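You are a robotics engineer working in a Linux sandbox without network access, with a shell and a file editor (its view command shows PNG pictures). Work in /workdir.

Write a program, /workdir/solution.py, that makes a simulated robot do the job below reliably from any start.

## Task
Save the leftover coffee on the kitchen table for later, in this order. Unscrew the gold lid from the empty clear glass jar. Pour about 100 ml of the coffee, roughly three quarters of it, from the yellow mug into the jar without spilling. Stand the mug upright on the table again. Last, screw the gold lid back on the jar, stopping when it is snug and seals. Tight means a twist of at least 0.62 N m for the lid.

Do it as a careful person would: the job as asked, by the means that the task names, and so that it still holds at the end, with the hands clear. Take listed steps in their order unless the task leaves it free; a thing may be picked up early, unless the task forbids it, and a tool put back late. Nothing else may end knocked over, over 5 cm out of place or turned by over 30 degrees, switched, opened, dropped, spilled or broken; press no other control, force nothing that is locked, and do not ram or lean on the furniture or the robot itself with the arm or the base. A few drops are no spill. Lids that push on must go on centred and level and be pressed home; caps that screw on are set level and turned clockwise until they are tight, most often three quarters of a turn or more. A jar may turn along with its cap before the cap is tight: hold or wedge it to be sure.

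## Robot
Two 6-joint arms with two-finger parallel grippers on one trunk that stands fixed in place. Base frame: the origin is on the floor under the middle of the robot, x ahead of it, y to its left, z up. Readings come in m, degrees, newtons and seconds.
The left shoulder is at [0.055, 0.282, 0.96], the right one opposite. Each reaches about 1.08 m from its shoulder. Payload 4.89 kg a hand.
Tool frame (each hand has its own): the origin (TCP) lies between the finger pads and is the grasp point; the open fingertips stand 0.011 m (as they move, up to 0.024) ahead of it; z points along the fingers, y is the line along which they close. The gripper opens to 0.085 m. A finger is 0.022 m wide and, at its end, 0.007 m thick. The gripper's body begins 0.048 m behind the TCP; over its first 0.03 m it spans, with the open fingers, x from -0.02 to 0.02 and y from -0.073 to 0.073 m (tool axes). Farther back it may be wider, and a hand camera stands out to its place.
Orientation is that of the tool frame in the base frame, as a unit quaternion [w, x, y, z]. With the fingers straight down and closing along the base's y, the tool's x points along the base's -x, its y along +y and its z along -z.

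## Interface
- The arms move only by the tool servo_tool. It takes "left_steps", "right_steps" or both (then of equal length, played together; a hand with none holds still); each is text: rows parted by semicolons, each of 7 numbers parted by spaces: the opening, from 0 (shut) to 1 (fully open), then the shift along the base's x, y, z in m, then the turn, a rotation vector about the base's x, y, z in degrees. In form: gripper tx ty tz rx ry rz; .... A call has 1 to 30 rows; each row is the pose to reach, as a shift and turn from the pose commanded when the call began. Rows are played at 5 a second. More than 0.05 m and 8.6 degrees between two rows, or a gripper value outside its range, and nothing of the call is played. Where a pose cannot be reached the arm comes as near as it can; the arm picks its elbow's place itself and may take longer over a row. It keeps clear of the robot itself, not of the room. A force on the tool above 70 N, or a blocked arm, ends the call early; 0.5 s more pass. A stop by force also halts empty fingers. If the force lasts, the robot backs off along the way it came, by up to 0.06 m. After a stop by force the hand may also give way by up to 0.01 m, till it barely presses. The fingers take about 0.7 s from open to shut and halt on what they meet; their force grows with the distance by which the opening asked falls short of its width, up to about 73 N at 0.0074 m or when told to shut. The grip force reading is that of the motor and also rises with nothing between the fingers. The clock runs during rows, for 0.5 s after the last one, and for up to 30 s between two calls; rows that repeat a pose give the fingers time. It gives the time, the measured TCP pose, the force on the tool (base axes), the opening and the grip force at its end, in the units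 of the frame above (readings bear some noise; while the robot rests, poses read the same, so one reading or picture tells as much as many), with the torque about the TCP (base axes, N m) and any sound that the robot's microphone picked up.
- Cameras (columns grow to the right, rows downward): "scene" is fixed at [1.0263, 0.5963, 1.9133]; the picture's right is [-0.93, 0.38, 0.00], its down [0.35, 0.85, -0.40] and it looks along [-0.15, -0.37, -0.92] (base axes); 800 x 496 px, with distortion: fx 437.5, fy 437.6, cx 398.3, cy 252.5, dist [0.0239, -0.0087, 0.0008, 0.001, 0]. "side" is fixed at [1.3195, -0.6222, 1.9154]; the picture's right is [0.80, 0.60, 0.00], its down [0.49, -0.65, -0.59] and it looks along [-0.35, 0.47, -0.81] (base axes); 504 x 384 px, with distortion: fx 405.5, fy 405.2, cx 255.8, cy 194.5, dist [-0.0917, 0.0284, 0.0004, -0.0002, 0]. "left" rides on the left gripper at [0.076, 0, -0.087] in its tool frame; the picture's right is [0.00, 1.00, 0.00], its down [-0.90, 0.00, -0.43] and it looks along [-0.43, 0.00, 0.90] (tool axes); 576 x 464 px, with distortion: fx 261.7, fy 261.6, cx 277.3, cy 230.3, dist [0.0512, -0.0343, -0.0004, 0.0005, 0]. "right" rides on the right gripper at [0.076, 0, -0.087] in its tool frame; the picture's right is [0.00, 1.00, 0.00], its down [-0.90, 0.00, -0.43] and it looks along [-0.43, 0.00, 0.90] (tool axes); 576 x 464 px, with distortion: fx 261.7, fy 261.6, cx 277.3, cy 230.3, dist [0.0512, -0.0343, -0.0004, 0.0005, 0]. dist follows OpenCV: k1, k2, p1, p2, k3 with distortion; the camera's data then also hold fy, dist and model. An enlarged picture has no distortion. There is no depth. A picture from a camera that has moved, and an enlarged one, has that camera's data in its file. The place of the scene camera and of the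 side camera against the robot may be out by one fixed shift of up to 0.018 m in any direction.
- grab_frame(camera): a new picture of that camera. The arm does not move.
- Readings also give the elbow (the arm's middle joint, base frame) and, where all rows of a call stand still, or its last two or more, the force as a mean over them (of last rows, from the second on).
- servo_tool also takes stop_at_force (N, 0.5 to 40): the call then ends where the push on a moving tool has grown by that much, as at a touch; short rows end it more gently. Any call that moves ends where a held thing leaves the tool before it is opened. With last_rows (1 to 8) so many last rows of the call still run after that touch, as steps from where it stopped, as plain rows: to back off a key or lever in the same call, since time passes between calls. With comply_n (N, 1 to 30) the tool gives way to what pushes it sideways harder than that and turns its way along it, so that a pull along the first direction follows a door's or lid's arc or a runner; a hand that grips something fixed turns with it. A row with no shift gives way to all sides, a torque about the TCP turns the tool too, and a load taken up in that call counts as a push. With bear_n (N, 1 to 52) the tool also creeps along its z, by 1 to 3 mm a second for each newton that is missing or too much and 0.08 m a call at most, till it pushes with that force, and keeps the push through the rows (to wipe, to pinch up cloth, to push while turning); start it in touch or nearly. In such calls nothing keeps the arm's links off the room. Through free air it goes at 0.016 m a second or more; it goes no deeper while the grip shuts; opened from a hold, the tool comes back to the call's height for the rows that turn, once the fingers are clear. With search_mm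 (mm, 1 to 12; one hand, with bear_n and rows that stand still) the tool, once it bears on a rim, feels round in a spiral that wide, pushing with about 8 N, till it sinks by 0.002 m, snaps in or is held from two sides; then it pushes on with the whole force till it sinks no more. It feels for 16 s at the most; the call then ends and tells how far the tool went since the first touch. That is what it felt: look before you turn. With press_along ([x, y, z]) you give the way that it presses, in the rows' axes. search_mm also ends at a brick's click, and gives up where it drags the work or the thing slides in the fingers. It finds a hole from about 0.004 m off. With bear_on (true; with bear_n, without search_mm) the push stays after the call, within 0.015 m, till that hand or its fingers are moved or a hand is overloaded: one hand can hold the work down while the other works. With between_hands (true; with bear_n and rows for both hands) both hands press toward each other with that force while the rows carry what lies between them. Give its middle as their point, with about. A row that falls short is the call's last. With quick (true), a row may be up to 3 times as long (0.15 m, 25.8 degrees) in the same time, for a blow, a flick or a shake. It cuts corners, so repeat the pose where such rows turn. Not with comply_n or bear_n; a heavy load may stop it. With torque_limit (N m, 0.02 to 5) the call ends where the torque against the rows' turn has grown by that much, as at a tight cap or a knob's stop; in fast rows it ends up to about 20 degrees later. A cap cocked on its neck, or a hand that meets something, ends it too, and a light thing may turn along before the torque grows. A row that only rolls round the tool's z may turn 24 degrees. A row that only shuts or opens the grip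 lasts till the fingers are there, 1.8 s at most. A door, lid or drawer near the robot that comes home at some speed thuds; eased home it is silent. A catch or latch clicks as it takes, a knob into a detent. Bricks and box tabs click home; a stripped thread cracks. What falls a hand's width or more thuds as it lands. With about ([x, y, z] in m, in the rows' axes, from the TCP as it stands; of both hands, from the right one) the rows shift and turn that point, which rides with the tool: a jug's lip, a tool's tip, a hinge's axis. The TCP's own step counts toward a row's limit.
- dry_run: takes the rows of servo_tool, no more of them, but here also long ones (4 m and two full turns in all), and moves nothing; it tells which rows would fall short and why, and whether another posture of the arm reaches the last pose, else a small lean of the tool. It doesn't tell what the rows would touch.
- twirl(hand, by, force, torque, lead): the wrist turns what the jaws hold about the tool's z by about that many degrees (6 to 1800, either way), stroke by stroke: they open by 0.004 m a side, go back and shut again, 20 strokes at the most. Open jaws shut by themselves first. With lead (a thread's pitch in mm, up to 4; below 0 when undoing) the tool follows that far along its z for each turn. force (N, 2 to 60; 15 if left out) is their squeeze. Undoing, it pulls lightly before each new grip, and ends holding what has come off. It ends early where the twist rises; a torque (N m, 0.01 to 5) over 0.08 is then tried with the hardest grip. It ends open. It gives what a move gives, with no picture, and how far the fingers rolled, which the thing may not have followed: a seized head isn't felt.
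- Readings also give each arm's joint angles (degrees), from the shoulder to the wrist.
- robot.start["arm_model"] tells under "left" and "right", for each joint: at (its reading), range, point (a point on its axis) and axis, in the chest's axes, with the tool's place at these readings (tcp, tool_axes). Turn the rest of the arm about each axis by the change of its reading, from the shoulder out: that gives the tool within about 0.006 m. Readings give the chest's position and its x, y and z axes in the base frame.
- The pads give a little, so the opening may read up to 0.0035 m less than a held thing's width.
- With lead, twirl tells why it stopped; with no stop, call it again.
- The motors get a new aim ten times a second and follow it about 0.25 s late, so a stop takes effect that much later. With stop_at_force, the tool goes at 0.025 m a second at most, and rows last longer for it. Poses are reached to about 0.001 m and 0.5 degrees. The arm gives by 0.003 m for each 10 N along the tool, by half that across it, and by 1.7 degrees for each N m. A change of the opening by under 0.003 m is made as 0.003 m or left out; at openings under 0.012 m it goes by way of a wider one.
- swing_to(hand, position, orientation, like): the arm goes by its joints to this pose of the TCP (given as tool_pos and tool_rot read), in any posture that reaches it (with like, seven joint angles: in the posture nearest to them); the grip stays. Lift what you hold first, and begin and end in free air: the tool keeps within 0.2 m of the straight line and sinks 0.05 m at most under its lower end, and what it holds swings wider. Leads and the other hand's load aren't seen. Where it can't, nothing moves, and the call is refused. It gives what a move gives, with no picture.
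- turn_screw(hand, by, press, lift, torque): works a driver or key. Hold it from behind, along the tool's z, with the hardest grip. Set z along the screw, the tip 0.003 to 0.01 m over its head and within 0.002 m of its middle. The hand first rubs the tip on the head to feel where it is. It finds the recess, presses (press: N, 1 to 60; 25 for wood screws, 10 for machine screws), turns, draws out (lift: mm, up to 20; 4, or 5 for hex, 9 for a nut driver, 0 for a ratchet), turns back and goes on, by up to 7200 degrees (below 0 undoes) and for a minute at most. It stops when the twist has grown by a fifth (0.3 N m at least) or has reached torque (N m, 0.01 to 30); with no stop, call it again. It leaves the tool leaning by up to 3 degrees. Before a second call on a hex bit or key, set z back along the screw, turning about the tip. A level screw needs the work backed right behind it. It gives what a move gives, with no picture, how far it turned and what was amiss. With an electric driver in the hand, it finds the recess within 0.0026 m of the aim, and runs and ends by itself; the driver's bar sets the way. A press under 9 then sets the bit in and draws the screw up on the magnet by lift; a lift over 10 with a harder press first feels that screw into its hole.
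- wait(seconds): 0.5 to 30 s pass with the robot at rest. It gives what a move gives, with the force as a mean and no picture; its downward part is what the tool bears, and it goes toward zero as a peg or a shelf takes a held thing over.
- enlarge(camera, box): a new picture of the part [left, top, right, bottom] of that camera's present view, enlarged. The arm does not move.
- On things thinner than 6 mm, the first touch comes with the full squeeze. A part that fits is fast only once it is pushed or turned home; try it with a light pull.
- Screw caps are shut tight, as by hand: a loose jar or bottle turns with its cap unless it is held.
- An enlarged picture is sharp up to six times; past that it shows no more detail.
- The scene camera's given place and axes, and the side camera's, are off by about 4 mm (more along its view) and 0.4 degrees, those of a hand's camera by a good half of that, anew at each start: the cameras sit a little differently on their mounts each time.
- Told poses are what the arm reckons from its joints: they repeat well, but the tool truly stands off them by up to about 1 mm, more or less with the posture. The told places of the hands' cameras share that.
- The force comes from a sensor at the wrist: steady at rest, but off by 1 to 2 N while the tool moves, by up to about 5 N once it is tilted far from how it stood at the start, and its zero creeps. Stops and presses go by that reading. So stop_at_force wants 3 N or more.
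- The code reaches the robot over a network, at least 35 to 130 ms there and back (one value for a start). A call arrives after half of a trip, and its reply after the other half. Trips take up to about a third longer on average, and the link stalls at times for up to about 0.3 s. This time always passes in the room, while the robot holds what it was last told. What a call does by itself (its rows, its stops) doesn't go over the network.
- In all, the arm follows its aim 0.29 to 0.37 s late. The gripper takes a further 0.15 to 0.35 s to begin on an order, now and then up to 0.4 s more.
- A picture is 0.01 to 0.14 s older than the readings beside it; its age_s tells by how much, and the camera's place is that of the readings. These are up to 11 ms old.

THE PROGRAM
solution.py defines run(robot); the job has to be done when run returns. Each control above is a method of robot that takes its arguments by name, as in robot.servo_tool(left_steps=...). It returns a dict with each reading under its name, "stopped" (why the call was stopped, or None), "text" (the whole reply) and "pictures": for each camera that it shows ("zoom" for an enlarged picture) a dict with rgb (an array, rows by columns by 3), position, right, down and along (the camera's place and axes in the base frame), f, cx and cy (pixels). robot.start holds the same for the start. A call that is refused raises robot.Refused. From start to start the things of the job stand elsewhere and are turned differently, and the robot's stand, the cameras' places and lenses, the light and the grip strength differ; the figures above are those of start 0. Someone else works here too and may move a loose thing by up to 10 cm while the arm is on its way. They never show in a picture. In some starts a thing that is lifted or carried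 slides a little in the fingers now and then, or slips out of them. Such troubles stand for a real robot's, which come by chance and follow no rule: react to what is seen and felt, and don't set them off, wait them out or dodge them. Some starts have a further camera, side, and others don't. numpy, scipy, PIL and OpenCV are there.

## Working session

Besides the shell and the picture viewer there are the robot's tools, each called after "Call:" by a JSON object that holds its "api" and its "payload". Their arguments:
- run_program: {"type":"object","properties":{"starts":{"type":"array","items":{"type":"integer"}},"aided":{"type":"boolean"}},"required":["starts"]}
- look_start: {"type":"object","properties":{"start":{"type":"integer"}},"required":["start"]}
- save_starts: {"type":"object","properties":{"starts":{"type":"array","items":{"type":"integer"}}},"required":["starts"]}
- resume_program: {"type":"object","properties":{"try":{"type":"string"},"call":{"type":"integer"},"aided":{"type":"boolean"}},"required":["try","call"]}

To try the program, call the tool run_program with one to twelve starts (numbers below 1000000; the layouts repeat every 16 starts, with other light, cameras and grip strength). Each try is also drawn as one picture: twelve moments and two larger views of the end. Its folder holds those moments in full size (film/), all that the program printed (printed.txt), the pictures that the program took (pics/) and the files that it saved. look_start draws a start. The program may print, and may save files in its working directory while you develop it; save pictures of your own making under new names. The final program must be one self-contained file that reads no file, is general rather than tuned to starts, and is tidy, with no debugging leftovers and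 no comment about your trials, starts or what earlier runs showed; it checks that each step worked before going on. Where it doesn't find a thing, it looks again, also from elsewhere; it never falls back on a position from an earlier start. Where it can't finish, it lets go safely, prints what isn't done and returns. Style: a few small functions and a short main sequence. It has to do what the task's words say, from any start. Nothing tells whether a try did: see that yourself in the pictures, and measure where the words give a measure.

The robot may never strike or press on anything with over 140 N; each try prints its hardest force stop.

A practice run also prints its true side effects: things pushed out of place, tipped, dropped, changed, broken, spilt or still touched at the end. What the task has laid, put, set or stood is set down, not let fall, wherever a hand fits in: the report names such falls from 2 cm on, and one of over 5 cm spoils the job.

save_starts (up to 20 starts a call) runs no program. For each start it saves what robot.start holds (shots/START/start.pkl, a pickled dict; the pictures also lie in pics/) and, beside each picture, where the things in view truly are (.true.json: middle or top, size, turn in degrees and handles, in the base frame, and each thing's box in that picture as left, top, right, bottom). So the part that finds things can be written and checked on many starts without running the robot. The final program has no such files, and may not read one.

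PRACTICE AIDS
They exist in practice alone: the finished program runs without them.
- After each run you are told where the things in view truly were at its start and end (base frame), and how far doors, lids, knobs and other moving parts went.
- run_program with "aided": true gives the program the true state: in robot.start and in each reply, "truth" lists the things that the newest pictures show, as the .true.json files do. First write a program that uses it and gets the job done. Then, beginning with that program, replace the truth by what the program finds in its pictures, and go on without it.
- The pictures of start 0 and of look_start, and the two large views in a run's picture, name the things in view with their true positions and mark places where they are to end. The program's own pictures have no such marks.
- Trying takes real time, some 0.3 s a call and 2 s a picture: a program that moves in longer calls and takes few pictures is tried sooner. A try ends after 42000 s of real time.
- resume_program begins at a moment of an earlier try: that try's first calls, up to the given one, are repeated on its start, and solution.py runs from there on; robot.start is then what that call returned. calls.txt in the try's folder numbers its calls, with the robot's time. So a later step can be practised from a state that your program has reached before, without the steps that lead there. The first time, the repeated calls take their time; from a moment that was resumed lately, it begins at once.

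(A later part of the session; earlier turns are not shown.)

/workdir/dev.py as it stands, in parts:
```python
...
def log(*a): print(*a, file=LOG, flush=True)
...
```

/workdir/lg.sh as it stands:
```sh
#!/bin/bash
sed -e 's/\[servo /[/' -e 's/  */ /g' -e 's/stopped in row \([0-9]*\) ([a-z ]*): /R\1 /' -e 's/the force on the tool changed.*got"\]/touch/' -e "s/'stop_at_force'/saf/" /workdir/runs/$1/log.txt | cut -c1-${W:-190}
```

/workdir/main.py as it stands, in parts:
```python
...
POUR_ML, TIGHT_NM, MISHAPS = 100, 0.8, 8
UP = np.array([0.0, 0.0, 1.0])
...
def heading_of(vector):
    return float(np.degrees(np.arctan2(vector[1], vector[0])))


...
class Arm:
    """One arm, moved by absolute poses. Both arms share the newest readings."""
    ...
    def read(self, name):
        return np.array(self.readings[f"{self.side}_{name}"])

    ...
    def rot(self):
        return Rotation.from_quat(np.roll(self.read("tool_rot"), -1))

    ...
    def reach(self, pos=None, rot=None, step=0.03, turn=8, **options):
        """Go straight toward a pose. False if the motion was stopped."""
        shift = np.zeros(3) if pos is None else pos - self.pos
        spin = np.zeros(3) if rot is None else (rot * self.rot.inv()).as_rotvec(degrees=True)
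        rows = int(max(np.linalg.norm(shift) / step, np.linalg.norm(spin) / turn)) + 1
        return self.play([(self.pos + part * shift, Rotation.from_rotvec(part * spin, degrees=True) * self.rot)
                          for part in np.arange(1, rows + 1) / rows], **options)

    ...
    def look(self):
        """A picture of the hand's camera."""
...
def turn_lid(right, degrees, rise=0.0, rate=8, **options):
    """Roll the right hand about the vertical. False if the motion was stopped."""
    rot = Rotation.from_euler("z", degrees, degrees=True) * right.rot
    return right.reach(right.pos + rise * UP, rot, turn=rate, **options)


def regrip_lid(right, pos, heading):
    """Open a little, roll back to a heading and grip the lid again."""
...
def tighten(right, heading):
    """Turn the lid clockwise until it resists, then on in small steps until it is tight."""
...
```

```bash
cd /workdir && cp main.py solution.py; W=200 bash lg.sh 030_start160051 | sed 's/mug\[[^]]*\] [-0-9]*\/[0-9]*//' | head -50
```

```text
 L [0.6837 0.0905 0.8101] 0.0716 74.2 [-4.3 3.7 4.1] [ 0.27 0.39 -0.57] R grip 75.0
[('empty jar', [0.689, 0.09, 0.8], -89.0), ('lid', [0.688, 0.091, 0.845], -89.0)]
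[r t=50.6] p=[0.687 0.0909 0.8624] f=[ 1.1 -2.8 2.9] mz=-0.08 o=0.062 jar[0.689,0.091,0.8] -89/1 lid[0.688,0.091,0.846] 1/1 
 L [0.6837 0.0917 0.81 ] 0.0716 74.6 [-4.1 7.8 3.2] [ 0.66 0.42 -0.42] R grip 75.4
[r t=52.2] p=[0.6867 0.0903 0.8645] f=[ 0. -0.6 -0.9] mz=-0.02 o=0.062 {saf: 6} ["R5 touch jar[0.689,0.091,0.802] -89/1 lid[0.688,0.091,0.848] 1/1 
[r t=53.7] p=[0.6866 0.0916 0.8643] f=[ 0. 0.3 -0.5] mz=-0.01 o=0.0736 jar[0.689,0.09,0.802] -89/1 lid[0.688,0.091,0.848] 1/1 
[r t=56.8] p=[0.6873 0.0917 0.8623] f=[-0.7 -0.4 0.2] mz=-0.01 o=0.0736 jar[0.689,0.09,0.802] -89/1 lid[0.688,0.091,0.848] 1/1 
[r t=59.1] p=[0.6876 0.092 0.8627] f=[-0.1 0.4 0.8] mz=0.0 o=0.0627 jar[0.689,0.09,0.802] -89/1 lid[0.688,0.091,0.848] 1/1 
 L [0.6836 0.0913 0.8119] 0.0716 74.4 [-3.7 3.9 1.3] [ 0.25 0.37 -0.48] R grip 74.3
[r t=60.2] p=[0.6874 0.0918 0.8628] f=[0.3 0. 0.6] mz=-0.08 o=0.0627 jar[0.689,0.09,0.802] -89/1 lid[0.688,0.091,0.848] 16/1 
 L [0.6837 0.0913 0.8118] 0.0716 74.8 [-3.9 4.6 0.4] [ 0.25 0.29 -0.46] R grip 75.0
[r t=61.2] p=[0.6872 0.0915 0.8628] f=[-0.7 -0.3 0.6] mz=-0.08 o=0.0627 jar[0.689,0.091,0.802] -89/1 lid[0.688,0.091,0.848] 31/1 
 L [0.6838 0.0915 0.8117] 0.0716 74.4 [-3.2 4.7 0.3] [ 0.38 0.28 -0.42] R grip 74.8
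[r t=62.3] p=[0.6869 0.0911 0.8627] f=[-0.2 -0.6 1.2] mz=-0.07 o=0.0627 jar[0.689,0.091,0.802] -89/1 lid[0.688,0.091,0.848] 45/1 
 L [0.6838 0.0915 0.8117] 0.0716 74.9 [-2.8 4.9 0.3] [ 0.42 0.38 -0.45] R grip 74.3
[r t=63.4] p=[0.6873 0.0911 0.8625] f=[-1.7 -2.3 2.4] mz=-0.06 o=0.0627 jar[0.689,0.091,0.801] -89/1 lid[0.689,0.091,0.848] 61/1 
 L [0.6841 0.0918 0.8114] 0.0716 75.1 [-1. 6.6 -1. ] [ 0.46 0.43 -0.46] R grip 74.5
[r t=64.5] p=[0.6872 0.0907 0.8629] f=[-0.7 -2.3 1.6] mz=-0.09 o=0.0627 jar[0.689,0.091,0.801] -89/1 lid[0.689,0.091,0.848] 76/1 
 L [0.6839 0.0917 0.8116] 0.0716 74.7 [-1.9 7.4 -0.2] [ 0.4 0.48 -0.45] R grip 74.7
[r t=65.6] p=[0.6874 0.0908 0.8627] f=[-0.5 -3.7 3.6] mz=-0.08 o=0.0627 jar[0.689,0.091,0.801] -89/1 lid[0.689,0.091,0.848] 91/0 
 L [0.6839 0.0921 0.8112] 0.0716 74.9 [-2.2 8.2 -1.3] [ 0.33 0.45 -0.43] R grip 74.8
[r t=67.4] p=[0.6877 0.0907 0.8659] f=[-0.5 -2.1 -0.6] mz=0.01 o=0.0627 {saf: 6} ["R6 touch jar[0.689,0.091,0.804] -89/0 lid[0.689,0.091,0.851] 91/0 
[r t=68.9] p=[0.6875 0.0918 0.8656] f=[-0.4 -0.4 0.1] mz=0.01 o=0.0736 jar[0.689,0.091,0.804] -89/1 lid[0.689,0.091,0.851] 91/1 
[r t=72.0] p=[0.6867 0.0919 0.862 ] f=[ 0.1 0. -0.1] mz=0.0 o=0.0736 jar[0.689,0.091,0.804] -89/1 lid[0.689,0.091,0.851] 91/1 
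[r t=74.3] p=[0.6872 0.0917 0.862 ] f=[1.8 2.5 1.2] mz=0.0 o=0.062 jar[0.689,0.09,0.803] -89/1 lid[0.688,0.09,0.85] 91/1 
 L [0.6832 0.0913 0.813 ] 0.0716 74.2 [-5.2 2.7 0.2] [ 0.26 0.34 -0.54] R grip 75.7
[r t=75.3] p=[0.6872 0.0917 0.8623] f=[0.6 1.7 1.7] mz=-0.04 o=0.062 jar[0.689,0.091,0.803] -89/1 lid[0.688,0.091,0.85] 106/1 
 L [0.6836 0.0915 0.8132] 0.0716 74.2 [-4.1 3.9 0.6] [ 0.24 0.42 -0.57] R grip 75.9
[r t=76.4] p=[0.6873 0.0917 0.8625] f=[0.3 1.1 2.8] mz=-0.06 o=0.062 jar[0.689,0.091,0.803] -89/1 lid[0.689,0.091,0.851] 121/1 
 L [0.6838 0.0916 0.8132] 0.0716 74.3 [-4. 3.7 -0.5] [ 0.29 0.37 -0.45] R grip 75.7
[r t=77.5] p=[0.6872 0.0914 0.8624] f=[-0.1 0.5 3.2] mz=-0.08 o=0.062 jar[0.689,0.091,0.803] -89/0 lid[0.689,0.091,0.851] 136/1 
 L [0.6839 0.0917 0.813 ] 0.0716 74.2 [-3.3 4.6 -1. ] [ 0.26 0.43 -0.46] R grip 75.4
[r t=78.6] p=[0.687 0.0912 0.8629] f=[ 0.5 -0.1 2.8] mz=-0.07 o=0.062 jar[0.689,0.091,0.803] -89/1 lid[0.689,0.091,0.851] 151/1 
 L [0.6836 0.0918 0.8129] 0.0716 74.5 [-3.8 5.2 -1.6] [ 0.22 0.35 -0.47] R grip 74.9
[r t=79.8] p=[0.6875 0.0909 0.863 ] f=[-0.2 -1.8 2.5] mz=-0.08 o=0.062 jar[0.689,0.091,0.803] -89/0 lid[0.689,0.091,0.851] 166/0 
 L [0.6839 0.0919 0.8129] 0.0716 74.1 [-2.6 5.9 -1.1] [ 0.27 0.47 -0.41] R grip 74.9
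[r t=80.9] p=[0.6874 0.0909 0.863 ] f=[-0.9 -3. 3.2] mz=-0.08 o=0.062 jar[0.689,0.092,0.803] -89/0 lid[0.689,0.092,0.851] -180/0 
 L [0.6838 0.0923 0.8128] 0.0716 74.5 [-2.3 6.5 -1.8] [ 0.33 0.45 -0.39] R grip 75.3
[r t=82.7] p=[0.6873 0.0904 0.8659] f=[ 1.1 -0.1 -0.5] mz=-0.02 o=0.062 {saf: 6} ["R6 touch jar[0.689,0.091,0.806] -89/0 lid[0.689,0.091,0.854] -179/0 
[r t=84.2] p=[0.6872 0.0916 0.8658] f=[0.1 0.1 0. ] mz=-0.01 o=0.0736 jar[0.689,0.091,0.805] -89/0 lid[0.689,0.091,0.853] -180/0 
[r t=87.2] p=[0.6869 0.092 0.8622] f=[ 0. 0.5 -0.2] mz=-0.01 o=0.0736 jar[0.689,0.091,0.805] -89/0 lid[0.689,0.091,0.853] -180/0 
[r t=89.6] p=[0.6876 0.092 0.8624] f=[1.9 2.5 2.1] mz=0.0 o=0.0627 jar[0.689,0.091,0.805] -89/0 lid[0.688,0.091,0.853] -180/0 
 L [0.6834 0.0917 0.815 ] 0.0716 74.1 [-4.7 3.2 -0.9] [ 0.27 0.29 -0.62] R grip 75.1
```

```bash
cd /workdir && cat main.py dev.py > solution.py && cat >> solution.py <<'E'

def run(robot):
    readings = dict(robot.start)
    left, right = Arm(robot, "left", readings), Arm(robot, "right", readings)
    left.width = right.width = 0
    log(robot.start["text"][-700:])
    log("L", left.pos, left.read("opening"), "R", right.pos, right.read("opening"))
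    log([(t["name"], t["centre"], t["yaw"], t["tilt"]) for t in robot.start.get("truth", []) if t["name"] in ("lid", "empty jar")])
    right.look()
    try: tighten(right, heading_of(right.rot.apply([1, 0, 0])) - 225)
    except Failed as e: log(e)
    log("L", left.pos, left.read("opening"))
    right.look(); left.look()
E
python3 -m py_compile solution.py && echo ok
```

```text
ok
```

Call:
{"api": "resume_program", "payload": {"try": "028_start160051", "call": 154, "aided": true}}

```text
start 160051: the program ran to its end; ended at 348 s after 19 calls; force stops 0; side effects: empty jar is still touched; empty jar/cap is still touched; picture: runs/031_start160051/film.png
truly, at the start (base frame, m): empty jar middle [0.69, 0.09, 0.8], turned -90.0 degrees; mug middle [0.82, -0.008, 0.8], turned 130.0 degrees; kitchen table top [0.945, -0.075, 0.75], turned 180.0 degrees; folded glasses middle [0.675, 0.26, 0.771], turned -118.0 degrees; lid middle [0.688, 0.091, 0.845], turned -90.0 degrees; sweetener box middle [0.715, -0.22, 0.778], turned 165.0 degrees
truly, at the end (base frame, m): empty jar middle [0.681, 0.09, 0.8], turned -62.0 degrees; mug middle [0.821, -0.009, 0.8], turned 130.0 degrees; kitchen table top [0.945, -0.075, 0.75], turned 180.0 degrees; lid middle [0.681, 0.09, 0.845], turned 103.0 degrees; folded glasses middle [0.675, 0.26, 0.771], turned -118.0 degrees; milk carton middle [0.97, 0.15, 0.809], turned -155.0 degrees; sweetener box middle [0.715, -0.22, 0.778], turned 165.0 degrees; teaspoon middle [1.035, 0.06, 0.756], turned -130.0 degrees; biscuit middle [0.807, -0.24, 0.778], turned 157.0 degrees; biscuit middle [0.824, -0.246, 0.778], turned 157.0 degrees; biscuit middle [0.84, -0.253, 0.778], turned 157.0 degrees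; biscuit middle [0.856, -0.259, 0.778], turned 157.0 degrees; tablecloth middle [1.011, -0.11, 0.739], its own corners [[1.02, 0.41, 0.751], [0.593, -0.107, 0.654], [1.02, -0.631, 0.751], [1.297, -0.112, 0.504]], 89% lying open; biscuit middle [0.873, -0.266, 0.778], turned 157.0 degrees; biscuit middle [0.889, -0.272, 0.778], turned 157.0 degrees; biscuit middle [0.905, -0.279, 0.778], turned 157.0 degrees
truly, parts that move: jug lid turns from 0 (shut) to 75 (open) degrees: -0 at the start, -0 to -0 on the way, -0 at the end
The lid is tight at 0.84 N m.
```

```bash
cd /workdir && cp main.py solution.py; W=260 bash lg.sh 031_start160051 | sed 's/mug\[[^]]*\] [-0-9]*\/[0-9]*//' | grep -v -e '^left_' -e '^right_' -e '^chest' | head -50; python3 - <<'E'
from PIL import Image
import glob
a=[Image.open(f'/workdir/runs/028_start160051/pics/{n}_right.png').convert('RGB') for n in ('177','182','235','240')]
W,H=a[0].size
im=Image.new('RGB',(2*W,2*H))
for i,x in enumerate(a): im.paste(x,((i%2)*W,(i//2)*H))
im.resize((W*3//2,H*3//2)).save('/tmp/v.png')
E
```

```text
ight_tool_pos: [0.6799, 0.0921, 0.8634]
right joints allow a turn about the tool's z of: [170.0, -170.0]
the right tool went since the first touch: [0.0001, 0.0018, 0.0002]
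R1 it sank and bears again, or is held from two sides; the commanded pose is now the measured one
L [0.6751 0.0925 0.8101] 0.0716 R [0.6799 0.0921 0.8634] 0.0617
[('empty jar', [0.681, 0.091, 0.8], -59.0, 1), ('lid', [0.681, 0.092, 0.848], 4.0, 1)]
 pic r #1
== tighten
[r t=314.2] p=[0.681 0.0922 0.8625] f=[1.8 2.1 4.8] mz=0.04 o=0.0617 {'bear_n': 5, 'torque_limit': 0.3} jar[0.681,0.091,0.8] -60/1 lid[0.681,0.091,0.847] -83/1 
[r t=317.0] p=[0.6808 0.0926 0.8627] f=[0. 0.1 0.4] mz=0.0 o=0.0736 jar[0.681,0.091,0.8] -60/1 lid[0.681,0.092,0.847] -83/1 
[r t=319.9] p=[0.6798 0.0914 0.8609] f=[-0.2 0.9 -0.3] mz=0.01 o=0.0736 jar[0.681,0.091,0.8] -60/1 lid[0.681,0.092,0.847] -83/1 
[r t=322.2] p=[0.6799 0.0912 0.8614] f=[0.1 0.5 0.5] mz=0.01 o=0.0627 jar[0.681,0.091,0.8] -60/1 lid[0.681,0.092,0.847] -83/1 
[r t=325.9] p=[0.6802 0.092 0.8602] f=[1.9 3.3 4. ] mz=0.08 o=0.0627 {'bear_n': 5, 'torque_limit': 0.3} jar[0.68,0.091,0.8] -60/0 lid[0.681,0.091,0.846] -171/0 
[r t=328.2] p=[0.6803 0.0925 0.8603] f=[-0.5 0.9 0.6] mz=-0.02 o=0.0736 jar[0.681,0.091,0.8] -60/1 lid[0.681,0.092,0.846] -170/1 
[r t=331.1] p=[0.68 0.0913 0.8607] f=[0.6 0.6 0.1] mz=-0.01 o=0.0736 jar[0.681,0.091,0.8] -60/1 lid[0.681,0.092,0.846] -170/1 
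[r t=333.4] p=[0.68 0.0911 0.8611] f=[0.9 0.4 0.1] mz=-0.01 o=0.0624 jar[0.681,0.091,0.8] -60/1 lid[0.681,0.092,0.846] -170/1 
[r t=339.5] p=[0.6798 0.0917 0.8603] f=[0.2 2.3 1.2] mz=-0.13 o=0.0624 {'bear_n': 5, 'torque_limit': 0.3} ['R27 the torque grew by the amount asked; the commanded pose is now the measured one'] jar[0.681,0.091,0.8] -60/0 lid[0.681,0.091,0.845] 115/0 mug[0.821,
[r t=340.6] p=[0.6797 0.0916 0.8605] f=[0.6 0.9 0.2] mz=0.26 o=0.0624 jar[0.681,0.09,0.8] -61/0 lid[0.681,0.09,0.845] 114/0 
[r t=341.9] p=[0.6797 0.0916 0.8605] f=[0.6 1.4 0. ] mz=0.46 o=0.0624 jar[0.681,0.09,0.8] -61/0 lid[0.681,0.09,0.845] 112/0 
[r t=343.2] p=[0.6797 0.0916 0.8604] f=[0.5 1.6 1. ] mz=0.53 o=0.0624 jar[0.681,0.09,0.8] -61/0 lid[0.681,0.09,0.845] 110/0 
[r t=344.5] p=[0.6797 0.0916 0.8604] f=[0.4 1. 0.7] mz=0.61 o=0.0624 jar[0.681,0.09,0.8] -61/0 lid[0.681,0.09,0.845] 108/0 
[r t=345.8] p=[0.6798 0.0916 0.8603] f=[0.2 0.8 0.3] mz=0.68 o=0.0624 jar[0.681,0.09,0.8] -61/0 lid[0.681,0.09,0.845] 106/0 
[r t=347.0] p=[0.6798 0.0917 0.8603] f=[0.7 1. 0.4] mz=0.77 o=0.0624 jar[0.681,0.09,0.8] -61/0 lid[0.681,0.09,0.845] 104/0 
[r t=348.1] p=[0.6798 0.0917 0.8603] f=[0.4 0.9 0.4] mz=0.84 o=0.0624 jar[0.681,0.09,0.8] -62/0 lid[0.681,0.09,0.845] 103/0 
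L [0.6745 0.0915 0.8103] 0.0716
 pic r #2
 pic l #3
```

```bash
cd /workdir && cat main.py dev.py > solution.py && cat >> solution.py <<'E'

def run(robot):
    readings = dict(robot.start)
    left, right = Arm(robot, "left", readings), Arm(robot, "right", readings)
    left.width = right.width = 0
    log(robot.start["text"][-330:])
    log("L", left.pos, left.read("opening"), "R", right.pos, right.read("opening"), right.read("torque"), right.read("ft_force"), heading_of(right.rot.apply([1, 0, 0])))
    log([(t["name"], t["centre"], t["yaw"], t["tilt"]) for t in robot.start.get("truth", []) if t["name"] in ("lid", "empty jar")])
    for _ in range(26):
        turn_lid(right, -2, rate=1)
        if right.read("torque")[2] > TIGHT_NM: break
E
python3 -m py_compile solution.py && echo ok
```

```text
ok
```

Call:
{"api": "resume_program", "payload": {"try": "028_start160051", "call": 167, "aided": true}}

```text
start 160051: the program ran to its end; ended at 358 s after 7 calls; force stops 0; side effects: empty jar is still touched; empty jar/cap is still touched; picture: runs/032_start160051/film.png
truly, at the start (base frame, m): empty jar middle [0.69, 0.09, 0.8], turned -90.0 degrees; mug middle [0.82, -0.008, 0.8], turned 130.0 degrees; kitchen table top [0.945, -0.075, 0.75], turned 180.0 degrees; folded glasses middle [0.675, 0.26, 0.771], turned -118.0 degrees; lid middle [0.688, 0.091, 0.845], turned -90.0 degrees; sweetener box middle [0.715, -0.22, 0.778], turned 165.0 degrees
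truly, at the end (base frame, m): empty jar middle [0.681, 0.086, 0.8], turned -62.0 degrees; mug middle [0.821, -0.009, 0.8], turned 130.0 degrees; kitchen table top [0.945, -0.075, 0.75], turned 180.0 degrees; lid middle [0.681, 0.086, 0.845], turned 101.0 degrees; folded glasses middle [0.675, 0.26, 0.771], turned -118.0 degrees; milk carton middle [0.97, 0.15, 0.809], turned -155.0 degrees; sweetener box middle [0.715, -0.22, 0.778], turned 165.0 degrees; teaspoon middle [1.035, 0.06, 0.756], turned -130.0 degrees; biscuit middle [0.807, -0.24, 0.778], turned 157.0 degrees; biscuit middle [0.824, -0.246, 0.778], turned 157.0 degrees; biscuit middle [0.84, -0.253, 0.778], turned 157.0 degrees; biscuit middle [0.856, -0.259, 0.778], turned 157.0 degrees; tablecloth middle [1.011, -0.11, 0.739], its own corners [[1.02, 0.41, 0.751], [0.593, -0.107, 0.654], [1.02, -0.631, 0.751], [1.297, -0.112, 0.504]], 89% lying open; biscuit middle [0.873, -0.266, 0.778], turned 157.0 degrees; biscuit middle [0.889, -0.272, 0.778], turned 158.0 degrees; biscuit middle [0.905, -0.279, 0.778], turned 158.0 degrees
```

```bash
cd /workdir && cp main.py solution.py; W=260 bash lg.sh 032_start160051 | sed 's/mug\[[^]]*\] [-0-9]*\/[0-9]*//' | grep -v -e '^left_' -e '^right_' -e '^chest' | head -50
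```

```text
6, 91.1, -6.0]
right joints allow a turn about the tool's z of: [180.0, -160.0]
R3 the torque grew by the amount asked; the commanded pose is now the measured one
L [0.6749 0.0881 0.8106] 0.0716 R [0.6771 0.084 0.8619] 0.062 [-0.17 -0.18 -0.44] [-0.4 2.3 0.6] -144.09787696846902
[('empty jar', [0.681, 0.087, 0.8], -60.0, 1), ('lid', [0.681, 0.087, 0.845], 113.0, 1)]
[r t=350.7] p=[0.6771 0.0839 0.862 ] f=[-0.7 0.3 0.6] mz=0.12 o=0.062 jar[0.681,0.087,0.8] -61/1 lid[0.681,0.086,0.845] 112/1 
[r t=351.9] p=[0.677 0.084 0.862] f=[-0.4 0.4 0.7] mz=0.45 o=0.062 jar[0.681,0.087,0.8] -62/1 lid[0.681,0.086,0.845] 110/1 
[r t=353.0] p=[0.677 0.084 0.862] f=[0.1 0.2 0.6] mz=0.54 o=0.062 jar[0.681,0.087,0.8] -62/1 lid[0.681,0.086,0.845] 109/1 
[r t=354.3] p=[0.6769 0.0841 0.8619] f=[-0.1 0.4 0. ] mz=0.6 o=0.062 jar[0.681,0.087,0.8] -62/1 lid[0.681,0.086,0.845] 107/1 
[r t=355.6] p=[0.6768 0.0842 0.8619] f=[-0.6 0.7 0.6] mz=0.69 o=0.062 jar[0.681,0.087,0.8] -62/1 lid[0.681,0.086,0.845] 105/1 
[r t=356.7] p=[0.6768 0.0842 0.8619] f=[-0.4 0.9 0.3] mz=0.77 o=0.062 jar[0.681,0.087,0.8] -62/1 lid[0.681,0.086,0.845] 103/1 
[r t=357.8] p=[0.6771 0.0841 0.8619] f=[-1. 1.1 0.2] mz=0.87 o=0.062 jar[0.681,0.086,0.8] -63/1 lid[0.681,0.086,0.845] 101/1 
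```

```bash
cd /workdir && cmp main.py solution.py && python3 - <<'E'
from PIL import Image
d='/workdir/runs/028_start160051/'
f=Image.open(d+'film/09_367s.png').convert('RGB'); W,H=f.size; print(W,H)
c=f.crop((int(W*.42),int(H*.25),int(W*.64),int(H*.55))).resize((576,464),Image.LANCZOS)
a=[c]+[Image.open(d+f'pics/{n}_right.png').convert('RGB').crop((177,140,377,301)).resize((576,464),Image.LANCZOS) for n in ('237','313')]
im=Image.new('RGB',(3*576,464))
for i,x in enumerate(a): im.paste(x,(i*576,0))
im.resize((1296,348)).save('/tmp/v.png')
E
sed -n '200,250p' runs/028_start160051/calls.txt | awk '{printf "%s:%s:%s ", $1,$2,substr($4,1,2)}'; echo; for d in runs/028_*; do python3 - $d <<'E'
import sys
L=[l.split() for l in open(sys.argv[1]+'/calls.txt') if l[0].isdigit()]
k=''.join(l[3][:2][0] if l[3][:2]!='sw' else 'w' for l in L)
import re
runs=[len(m) for m in re.findall(r's{14,}',k)]
print(sys.argv[1][9:],runs)
E
done
```

```text
640 400
200:409.0:gr 201:411.0:se 202:411.1:gr 203:414.6:se 204:417.0:se 205:417.9:se 206:417.9:gr 207:420.5:se 208:420.6:gr 209:423.5:se 210:425.8:se 211:427.3:se 212:428.8:se 213:429.7:se 214:432.0:se 215:435.1:se 216:437.2:se 217:438.1:se 218:440.6:se 219:442.3:se 220:446.4:se 221:447.9:se 222:449.4:se 223:450.9:se 224:452.7:se 225:457.2:se 226:457.3:gr 227:460.0:se 228:460.0:gr 229:461.6:se 230:461.7:gr 231:463.7:se 232:463.8:gr 233:467.4:se 234:469.7:se 235:470.7:se 236:470.7:gr 237:473.4:se 238:473.4:gr 239:478.1:se 240:478.2:gr 241:481.1:se 242:483.6:se 243:485.1:se 244:487.6:se 245:490.7:se 246:494.4:se 247:496.7:se 248:499.6:se 249:501.9:se 250:505.6:se 
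start160000 [32, 23]
start160017 [27, 23]
start160034 [32, 23]
start160051 [57, 43, 17, 27]
start160068 [32, 23]
start160085 [27, 23]
start160102 [32, 23]
start160119 [27, 22]
start160136 [32, 24]
start160153 [32, 23]
start160170 [32, 23]
start160187 [32, 23]
```

View /tmp/v.png

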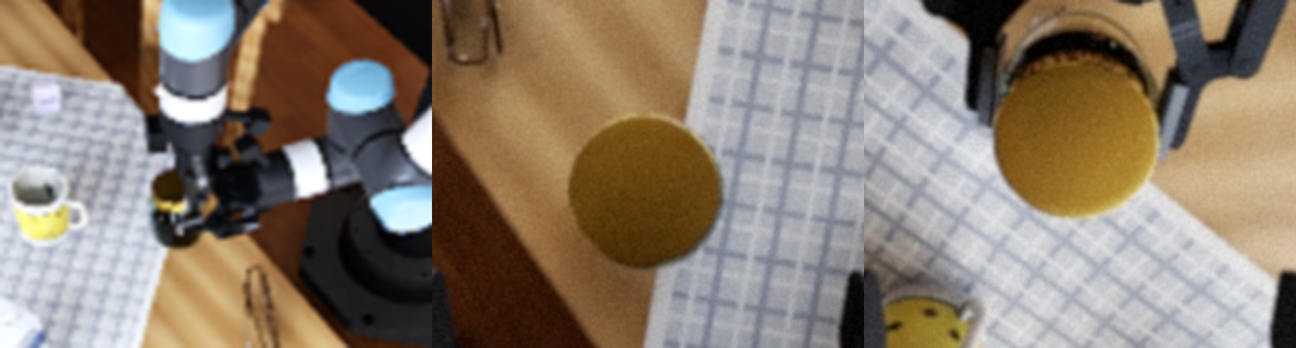

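```bash
cd /workdir && cat main.py dev.py > solution.py && cat >> solution.py <<'E'

def run(robot):
    readings = dict(robot.start)
    left, right = Arm(robot, "left", readings), Arm(robot, "right", readings)
    left.width = right.width = 0
    log("L", left.pos, left.read("opening"), "R", right.pos, right.read("opening"))
    log([(t["name"], t["centre"], t["yaw"], t["tilt"]) for t in robot.start.get("truth", []) if t["name"] in ("lid", "empty jar")])
    pos, h = right.pos, heading_of(right.rot.apply([1, 0, 0]))
    for stroke in range(1, 6):
        turn_lid(right, 90, rise=0.001)
        if right.reach(right.pos + 0.012 * UP, step=0.002, stop_at_force=6): return
        regrip_lid(right, pos + 0.0008 * stroke * UP, h)
E
python3 -m py_compile solution.py && echo ok
```

```text
ok
```

Call:
{"api": "resume_program", "payload": {"try": "028_start160051", "call": 48, "aided": true}}

```text
start 160051: the program ran to its end; ended at 142 s after 25 calls; force stops 0; side effects: empty jar is still touched; empty jar/cap is still touched; picture: runs/033_start160051/film.png
truly, at the start (base frame, m): empty jar middle [0.69, 0.09, 0.8], turned -90.0 degrees; mug middle [0.82, -0.008, 0.8], turned 130.0 degrees; kitchen table top [0.945, -0.075, 0.75], turned 180.0 degrees; folded glasses middle [0.675, 0.26, 0.771], turned -118.0 degrees; lid middle [0.688, 0.091, 0.845], turned -90.0 degrees; sweetener box middle [0.715, -0.22, 0.778], turned 165.0 degrees
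truly, at the end (base frame, m): empty jar middle [0.685, 0.091, 0.809], turned -57.0 degrees; mug middle [0.82, -0.008, 0.8], turned 130.0 degrees; kitchen table top [0.945, -0.075, 0.75], turned 180.0 degrees; lid middle [0.684, 0.091, 0.857], turned -71.0 degrees; folded glasses middle [0.675, 0.26, 0.771], turned -118.0 degrees; milk carton middle [0.97, 0.15, 0.809], turned -155.0 degrees; sweetener box middle [0.715, -0.22, 0.778], turned 165.0 degrees; teaspoon middle [1.035, 0.06, 0.756], turned -130.0 degrees; biscuit middle [0.808, -0.24, 0.778], turned 157.0 degrees; biscuit middle [0.824, -0.246, 0.778], turned 157.0 degrees; biscuit middle [0.84, -0.253, 0.778], turned 157.0 degrees; tablecloth middle [1.011, -0.11, 0.739], its own corners [[1.02, 0.41, 0.751], [0.592, -0.11, 0.654], [1.02, -0.631, 0.751], [1.297, -0.112, 0.504]], 89% lying open; biscuit middle [0.856, -0.259, 0.778], turned 157.0 degrees; biscuit middle [0.873, -0.266, 0.778], turned 157.0 degrees; biscuit middle [0.889, -0.272, 0.778], turned 157.0 degrees; biscuit middle [0.905, -0.279, 0.778], turned 157.0 degrees
```

```bash
cd /workdir && cp main.py solution.py; W=260 bash lg.sh 033_start160051 | sed 's/mug\[[^]]*\] [-0-9]*\/[0-9]*//' | head -40; echo; W=200 bash lg.sh 029_start160051 | sed 's/mug\[[^]]*\] [-0-9]*\/[0-9]*//' | awk '/== unscrew/{f=1} /== lay_lid/{f=0} f' | grep saf
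```

```text
L [0.6829 0.0915 0.8143] 0.0716 R [0.6872 0.0914 0.8639] 0.0627
[('empty jar', [0.688, 0.091, 0.804], -89.0, 1), ('lid', [0.688, 0.09, 0.852], -179.0, 1)]
[r t=85.9] p=[0.6859 0.096 0.8651] f=[-0.9 15.5 0.6] mz=-1.56 o=0.062 jar[0.675,0.091,0.805] -59/2 lid[0.674,0.09,0.853] -145/2 
[r t=87.4] p=[0.6857 0.0955 0.867 ] f=[ 0.2 1.3 -0.6] mz=-0.02 o=0.062 {saf: 6} ["R5 touch jar[0.675,0.091,0.807] -59/2 lid[0.674,0.09,0.855] -145/2 
[r t=88.9] p=[0.6858 0.0953 0.8671] f=[0.2 0.3 0. ] mz=-0.02 o=0.0736 jar[0.675,0.091,0.807] -59/2 lid[0.674,0.09,0.855] -145/2 
[r t=91.8] p=[0.6851 0.0906 0.865 ] f=[-7.3 -5.1 1.8] mz=0.11 o=0.0742 jar[0.678,0.093,0.807] -59/2 lid[0.677,0.092,0.854] 147/2 
[r t=94.1] p=[0.6829 0.0895 0.8669] f=[-16. -9.9 8. ] mz=0.15 o=0.062 jar[0.681,0.095,0.805] -59/1 lid[0.68,0.094,0.853] 147/1 
[r t=97.2] p=[0.6837 0.0925 0.8684] f=[-11.6 -0.1 6.2] mz=-0.08 o=0.062 jar[0.679,0.092,0.805] -59/2 lid[0.679,0.09,0.854] -124/2 
[r t=98.9] p=[0.6838 0.0925 0.8711] f=[0. 0.6 0.1] mz=0.01 o=0.062 {saf: 6} ["R6 touch jar[0.679,0.091,0.808] -59/2 lid[0.679,0.09,0.857] -124/3 
[r t=100.2] p=[0.6838 0.0925 0.871 ] f=[ 0.2 0.6 -0.1] mz=0.01 o=0.0736 jar[0.679,0.091,0.808] -59/2 lid[0.679,0.09,0.856] -124/2 
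[r t=103.3] p=[0.6863 0.0903 0.8655] f=[-2.9 -3. 0.5] mz=0.09 o=0.0739 jar[0.68,0.093,0.807] -59/2 lid[0.679,0.091,0.855] -148/2 
[r t=105.6] p=[0.6845 0.0896 0.8668] f=[-9.7 -7.5 4.6] mz=0.08 o=0.0627 jar[0.682,0.094,0.806] -59/1 lid[0.682,0.093,0.854] -148/1 
[r t=109.3] p=[0.6927 0.0952 0.8694] f=[19.2 14.2 1. ] mz=-0.41 o=0.0541 jar[0.671,0.085,0.806] -57/3 lid[0.67,0.083,0.854] -139/3 
[r t=110.8] p=[0.6958 0.0966 0.8729] f=[7.9 4.4 1.3] mz=-0.03 o=0.0337 {saf: 6} ["R4 touch jar[0.668,0.082,0.807] -57/6 lid[0.663,0.08,0.856] -134/4 
[r t=112.6] p=[0.6932 0.0956 0.8711] f=[-0.1 0.1 0.6] mz=-0.01 o=0.0729 jar[0.672,0.084,0.808] -57/5 lid[0.665,0.082,0.859] -101/17 
[r t=115.7] p=[0.6831 0.0875 0.8665] f=[-13.6 -14. 3.4] mz=0.31 o=0.0742 jar[0.678,0.089,0.808] -57/5 lid[0.674,0.091,0.859] 162/9 
[r t=118.0] p=[0.681 0.0865 0.868 ] f=[-22.6 -17.9 8. ] mz=0.27 o=0.0627 jar[0.68,0.091,0.806] -57/5 lid[0.677,0.093,0.857] 162/9 
[r t=121.2] p=[0.6824 0.09 0.8681] f=[-15. -6. 3.5] mz=-0.03 o=0.0627 jar[0.678,0.087,0.808] -57/3 lid[0.676,0.086,0.857] -108/6 
[r t=123.0] p=[0.6829 0.0897 0.8716] f=[ 0.1 -0.4 -0.4] mz=-0.01 o=0.0627 {saf: 6} ["R6 touch jar[0.678,0.087,0.81] -57/3 lid[0.676,0.086,0.861] -108/6 
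[r t=124.5] p=[0.6829 0.0897 0.8714] f=[ 0.5 0. -0.2] mz=-0.01 o=0.0733 jar[0.678,0.087,0.81] -57/3 lid[0.676,0.086,0.858] -95/3 
[r t=127.5] p=[0.6849 0.0897 0.8668] f=[-7.3 -6.1 2.4] mz=0.12 o=0.0739 jar[0.68,0.089,0.809] -57/2 lid[0.678,0.089,0.857] -149/2 
[r t=129.9] p=[0.683 0.0891 0.8684] f=[-16.5 -11. 8. ] mz=0.06 o=0.0634 jar[0.683,0.091,0.808] -57/2 lid[0.681,0.091,0.855] -149/2 
[r t=132.9] p=[0.6835 0.0906 0.8704] f=[-13.1 -5.4 7.4] mz=-0.06 o=0.0634 jar[0.682,0.09,0.808] -57/2 lid[0.681,0.089,0.857] -59/3 
[r t=134.7] p=[0.6836 0.0906 0.8728] f=[ 0.4 -0.1 0.3] mz=0.0 o=0.0634 {saf: 6} ["R6 touch jar[0.682,0.089,0.809] -57/2 lid[0.681,0.089,0.859] -59/3 
[r t=136.6] p=[0.6836 0.0906 0.8727] f=[ 0.8 -0.1 0.2] mz=0.0 o=0.0736 jar[0.682,0.089,0.81] -57/2 lid[0.681,0.089,0.858] -58/2 
[r t=139.7] p=[0.6867 0.091 0.8679] f=[-0.9 -1. 0.7] mz=0.01 o=0.0736 jar[0.682,0.089,0.81] -57/2 lid[0.681,0.089,0.858] -71/2 
[r t=142.0] p=[0.6845 0.0899 0.8689] f=[-7.6 -4.1 3.8] mz=0.01 o=0.0627 jar[0.685,0.091,0.809] -57/1 lid[0.684,0.091,0.857] -71/2 

[r t=38.6] p=[0.6871 0.0919 0.8605] f=[0.4 0.2 0.5] mz=0.0 o=0.0851 {saf: 8} jar[0.69,0.091,0.8] -89/2 lid[0.689,0.092,0.845] -89/2 
[r t=41.9] p=[0.6877 0.092 0.8619] f=[0.4 0.8 0.1] mz=0.03 o=0.062 {saf: 6} ["R4 touch jar[0.689,0.09,0.8] -89/2 lid[0.688,0.091,0.845] -89/2 
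[r t=51.2] p=[0.6869 0.0904 0.8643] f=[ 0.6 -0.4 -0.2] mz=0.0 o=0.062 {saf: 6} ["R5 touch jar[0.689,0.091,0.801] -89/1 lid[0.688,0.091,0.847] 1/1 
[r t=62.2] p=[0.6871 0.0905 0.8653] f=[ 0.7 -1.3 -0.4] mz=0.0 o=0.0627 {saf: 6} ["R5 touch jar[0.689,0.091,0.803] -89/1 lid[0.688,0.091,0.85] 91/1 
[r t=74.3] p=[0.6874 0.0916 0.8758] f=[ 0.5 0.6 -0.5] mz=0.0 o=0.062 {saf: 6} jar[0.689,0.091,0.802] -89/1 lid[0.688,0.092,0.862] -179/1 
```

```bash
cd /workdir && cat > exp.py <<'E'

def run(robot):
    readings = dict(robot.start)
    left, right = Arm(robot, "left", readings), Arm(robot, "right", readings)
    left.width = right.width = 0
    log("L", left.pos, "R", right.pos, right.read("opening"), right.read("ft_force"))
    log([(t["name"], t["centre"], t["yaw"], t["tilt"]) for t in robot.start.get("truth", []) if t["name"] in ("lid", "empty jar")])
    pos, h = right.pos, heading_of(right.rot.apply([1, 0, 0]))
    pull = lambda: right.reach(right.pos + 0.012 * UP, step=0.002, stop_at_force=6)
    def turn(rise):
        for _ in range(6):
            turn_lid(right, 15, rise=rise / 6)
            if right.read("torque")[2] < -0.6: log("JAM"); return
    exec(EXP)
E
cat main.py dev.py exp.py > solution.py; echo 'EXP = "right.grip(0.86); right.move(pos + 0.0045 * UP); right.grip(0); turn(0.001); pull()"' >> solution.py
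```

```text
(no output)
```

Call:
{"api": "resume_program", "payload": {"try": "028_start160051", "call": 48, "aided": true}}

```text
start 160051: the program ran to its end; ended at 90 s after 5 calls; force stops 0; side effects: empty jar is still touched; empty jar/cap is still touched; picture: runs/034_start160051/film.png
truly, at the start (base frame, m): empty jar middle [0.69, 0.09, 0.8], turned -90.0 degrees; mug middle [0.82, -0.008, 0.8], turned 130.0 degrees; kitchen table top [0.945, -0.075, 0.75], turned 180.0 degrees; folded glasses middle [0.675, 0.26, 0.771], turned -118.0 degrees; lid middle [0.688, 0.091, 0.845], turned -90.0 degrees; sweetener box middle [0.715, -0.22, 0.778], turned 165.0 degrees
truly, at the end (base frame, m): empty jar middle [0.689, 0.092, 0.805], turned -89.0 degrees; mug middle [0.82, -0.008, 0.8], turned 130.0 degrees; kitchen table top [0.945, -0.075, 0.75], turned 180.0 degrees; lid middle [0.686, 0.093, 0.864], turned -169.0 degrees; folded glasses middle [0.675, 0.26, 0.771], turned -118.0 degrees; milk carton middle [0.97, 0.15, 0.809], turned -155.0 degrees; sweetener box middle [0.715, -0.22, 0.778], turned 165.0 degrees; teaspoon middle [1.035, 0.06, 0.756], turned -130.0 degrees; biscuit middle [0.808, -0.24, 0.778], turned 156.0 degrees; biscuit middle [0.824, -0.246, 0.778], turned 156.0 degrees; biscuit middle [0.84, -0.253, 0.778], turned 156.0 degrees; tablecloth middle [1.011, -0.11, 0.739], its own corners [[1.02, 0.41, 0.751], [0.592, -0.11, 0.654], [1.02, -0.631, 0.751], [1.297, -0.112, 0.504]], 89% lying open; biscuit middle [0.856, -0.259, 0.778], turned 156.0 degrees; biscuit middle [0.873, -0.266, 0.778], turned 156.0 degrees; biscuit middle [0.889, -0.273, 0.778], turned 156.0 degrees; biscuit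 middle [0.905, -0.279, 0.778], turned 156.0 degrees
```

```bash
cd /workdir && cat main.py dev.py exp.py > solution.py; echo 'EXP = "pull() or (turn(0.002), pull())"' >> solution.py
```

```text
(no output)
```

Call:
{"api": "resume_program", "payload": {"try": "028_start160051", "call": 48, "aided": true}}

```text
start 160051: the program ran to its end; ended at 92 s after 8 calls; force stops 0; side effects: empty jar is still touched; empty jar/cap is still touched; picture: runs/035_start160051/film.png
truly, at the start (base frame, m): empty jar middle [0.69, 0.09, 0.8], turned -90.0 degrees; mug middle [0.82, -0.008, 0.8], turned 130.0 degrees; kitchen table top [0.945, -0.075, 0.75], turned 180.0 degrees; folded glasses middle [0.675, 0.26, 0.771], turned -118.0 degrees; lid middle [0.688, 0.091, 0.845], turned -90.0 degrees; sweetener box middle [0.715, -0.22, 0.778], turned 165.0 degrees
truly, at the end (base frame, m): empty jar middle [0.688, 0.091, 0.806], turned -89.0 degrees; mug middle [0.82, -0.008, 0.8], turned 130.0 degrees; kitchen table top [0.945, -0.075, 0.75], turned 180.0 degrees; lid middle [0.688, 0.092, 0.868], turned -89.0 degrees; folded glasses middle [0.675, 0.26, 0.771], turned -118.0 degrees; milk carton middle [0.97, 0.15, 0.809], turned -155.0 degrees; sweetener box middle [0.715, -0.22, 0.778], turned 165.0 degrees; teaspoon middle [1.035, 0.06, 0.756], turned -130.0 degrees; biscuit middle [0.808, -0.24, 0.778], turned 156.0 degrees; biscuit middle [0.824, -0.246, 0.778], turned 156.0 degrees; biscuit middle [0.84, -0.253, 0.778], turned 156.0 degrees; tablecloth middle [1.011, -0.11, 0.739], its own corners [[1.02, 0.41, 0.751], [0.592, -0.11, 0.654], [1.02, -0.631, 0.751], [1.297, -0.112, 0.504]], 89% lying open; biscuit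 middle [0.856, -0.26, 0.778], turned 156.0 degrees; biscuit middle [0.873, -0.266, 0.778], turned 156.0 degrees; biscuit middle [0.889, -0.273, 0.778], turned 156.0 degrees; biscuit middle [0.905, -0.28, 0.778], turned 156.0 degrees
```

```bash
cd /workdir && cat main.py dev.py exp.py > solution.py; echo 'EXP = "turn(0.001); pull()"' >> solution.py
```

```text
(no output)
```

Call:
{"api": "resume_program", "payload": {"try": "028_start160051", "call": 48, "aided": true}}

```text
start 160051: the program ran to its end; ended at 85 s after 2 calls; force stops 0; side effects: empty jar is still touched; empty jar/cap is still touched; picture: runs/036_start160051/film.png
truly, at the start (base frame, m): empty jar middle [0.69, 0.09, 0.8], turned -90.0 degrees; mug middle [0.82, -0.008, 0.8], turned 130.0 degrees; kitchen table top [0.945, -0.075, 0.75], turned 180.0 degrees; folded glasses middle [0.675, 0.26, 0.771], turned -118.0 degrees; lid middle [0.688, 0.091, 0.845], turned -90.0 degrees; sweetener box middle [0.715, -0.22, 0.778], turned 165.0 degrees
truly, at the end (base frame, m): empty jar middle [0.689, 0.092, 0.805], turned -89.0 degrees; mug middle [0.82, -0.008, 0.8], turned 130.0 degrees; kitchen table top [0.945, -0.075, 0.75], turned 180.0 degrees; lid middle [0.686, 0.092, 0.864], turned -169.0 degrees; folded glasses middle [0.675, 0.26, 0.771], turned -118.0 degrees; milk carton middle [0.97, 0.15, 0.809], turned -155.0 degrees; sweetener box middle [0.715, -0.22, 0.778], turned 165.0 degrees; teaspoon middle [1.035, 0.06, 0.756], turned -130.0 degrees; biscuit middle [0.808, -0.24, 0.778], turned 156.0 degrees; biscuit middle [0.824, -0.246, 0.778], turned 156.0 degrees; biscuit middle [0.84, -0.253, 0.778], turned 156.0 degrees; tablecloth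 middle [1.011, -0.11, 0.739], its own corners [[1.02, 0.41, 0.751], [0.592, -0.11, 0.654], [1.02, -0.631, 0.751], [1.297, -0.112, 0.504]], 89% lying open; biscuit middle [0.856, -0.259, 0.778], turned 156.0 degrees; biscuit middle [0.873, -0.266, 0.778], turned 156.0 degrees; biscuit middle [0.889, -0.273, 0.778], turned 156.0 degrees; biscuit middle [0.905, -0.279, 0.778], turned 156.0 degrees
```

```bash
cd /workdir && cp main.py solution.py; for r in 034 035 036; do echo $r; W=260 bash lg.sh ${r}_start160051 | sed 's/mug\[[^]]*\] [-0-9]*\/[0-9]*//' | head -16; done
```

```text
034
L [0.6829 0.0915 0.8143] R [0.6872 0.0914 0.8639] 0.0627 [2. 1.6 1.4]
[('empty jar', [0.688, 0.091, 0.804], -89.0, 1), ('lid', [0.688, 0.09, 0.852], -179.0, 1)]
[r t=83.7] p=[0.6867 0.0908 0.8631] f=[-0.1 0. -0.3] mz=-0.01 o=0.0736 jar[0.689,0.092,0.805] -89/0 lid[0.689,0.091,0.853] -179/0 
[r t=84.6] p=[0.6871 0.0917 0.8685] f=[ 0.2 0.6 -0.3] mz=-0.02 o=0.0736 jar[0.689,0.092,0.805] -89/0 lid[0.689,0.091,0.853] -179/0 
[r t=86.5] p=[0.688 0.0919 0.8691] f=[1.1 1.3 1.1] mz=-0.02 o=0.0627 jar[0.689,0.091,0.805] -89/1 lid[0.688,0.091,0.853] -179/1 
[r t=87.5] p=[0.688 0.0911 0.8696] f=[2.6 1.2 0.7] mz=-1.9 o=0.0624 jar[0.688,0.093,0.805] -86/1 lid[0.687,0.092,0.853] -172/1 
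JAM
[r t=89.7] p=[0.6868 0.0918 0.8805] f=[ 0.8 -0.2 0.3] mz=0.0 o=0.0624 {saf: 6} jar[0.689,0.092,0.805] -89/1 lid[0.686,0.093,0.864] -169/0 
035
L [0.6829 0.0915 0.8143] R [0.6872 0.0914 0.8639] 0.0627 [2. 1.6 1.4]
[('empty jar', [0.688, 0.091, 0.804], -89.0, 1), ('lid', [0.688, 0.09, 0.852], -179.0, 1)]
[r t=83.7] p=[0.6874 0.0915 0.8655] f=[-0.4 0.1 0.1] mz=-0.01 o=0.0627 {saf: 6} ["R5 touch jar[0.689,0.091,0.806] -89/1 lid[0.688,0.091,0.854] -179/1 
[r t=84.8] p=[0.6865 0.091 0.8656] f=[0.4 0.2 0.9] mz=0.02 o=0.0627 jar[0.688,0.091,0.806] -89/1 lid[0.687,0.09,0.854] -164/1 
[r t=85.9] p=[0.6867 0.0912 0.8668] f=[ 0.4 0.3 -0.5] mz=-0.01 o=0.0627 jar[0.688,0.091,0.806] -89/1 lid[0.688,0.091,0.855] -149/1 
[r t=87.0] p=[0.687 0.0911 0.8665] f=[-0.4 0.5 0. ] mz=-0.01 o=0.0627 jar[0.688,0.091,0.806] -89/1 lid[0.688,0.091,0.855] -134/0 
[r t=88.0] p=[0.6869 0.0911 0.8673] f=[-0.2 0.2 0.3] mz=0.0 o=0.0627 jar[0.689,0.091,0.806] -89/1 lid[0.688,0.091,0.856] -119/0 
[r t=89.2] p=[0.6869 0.0909 0.8672] f=[ 0. -0.1 0.2] mz=0.01 o=0.0627 jar[0.689,0.091,0.806] -89/1 lid[0.688,0.091,0.856] -104/0 
[r t=90.2] p=[0.687 0.0905 0.8679] f=[-0.2 0.7 -0.7] mz=0.0 o=0.0627 jar[0.688,0.091,0.806] -89/1 lid[0.688,0.091,0.857] -89/0 
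[r t=92.3] p=[0.6868 0.0909 0.8793] f=[ 0. 0. -0.4] mz=-0.01 o=0.0627 {saf: 6} jar[0.688,0.091,0.806] -89/1 lid[0.688,0.092,0.868] -89/0 
036
L [0.6829 0.0915 0.8143] R [0.6872 0.0914 0.8639] 0.0627 [2. 1.6 1.4]
[('empty jar', [0.688, 0.091, 0.804], -89.0, 1), ('lid', [0.688, 0.09, 0.852], -179.0, 1)]
[r t=83.3] p=[0.6879 0.091 0.8639] f=[3.6 1.8 1.2] mz=-1.86 o=0.0624 jar[0.687,0.093,0.804] -86/1 lid[0.687,0.092,0.853] -172/1 
JAM
[r t=85.4] p=[0.6866 0.0912 0.8753] f=[0.1 0. 0.3] mz=-0.01 o=0.0624 {saf: 6} jar[0.689,0.092,0.805] -89/1 lid[0.686,0.092,0.864] -169/1 
```

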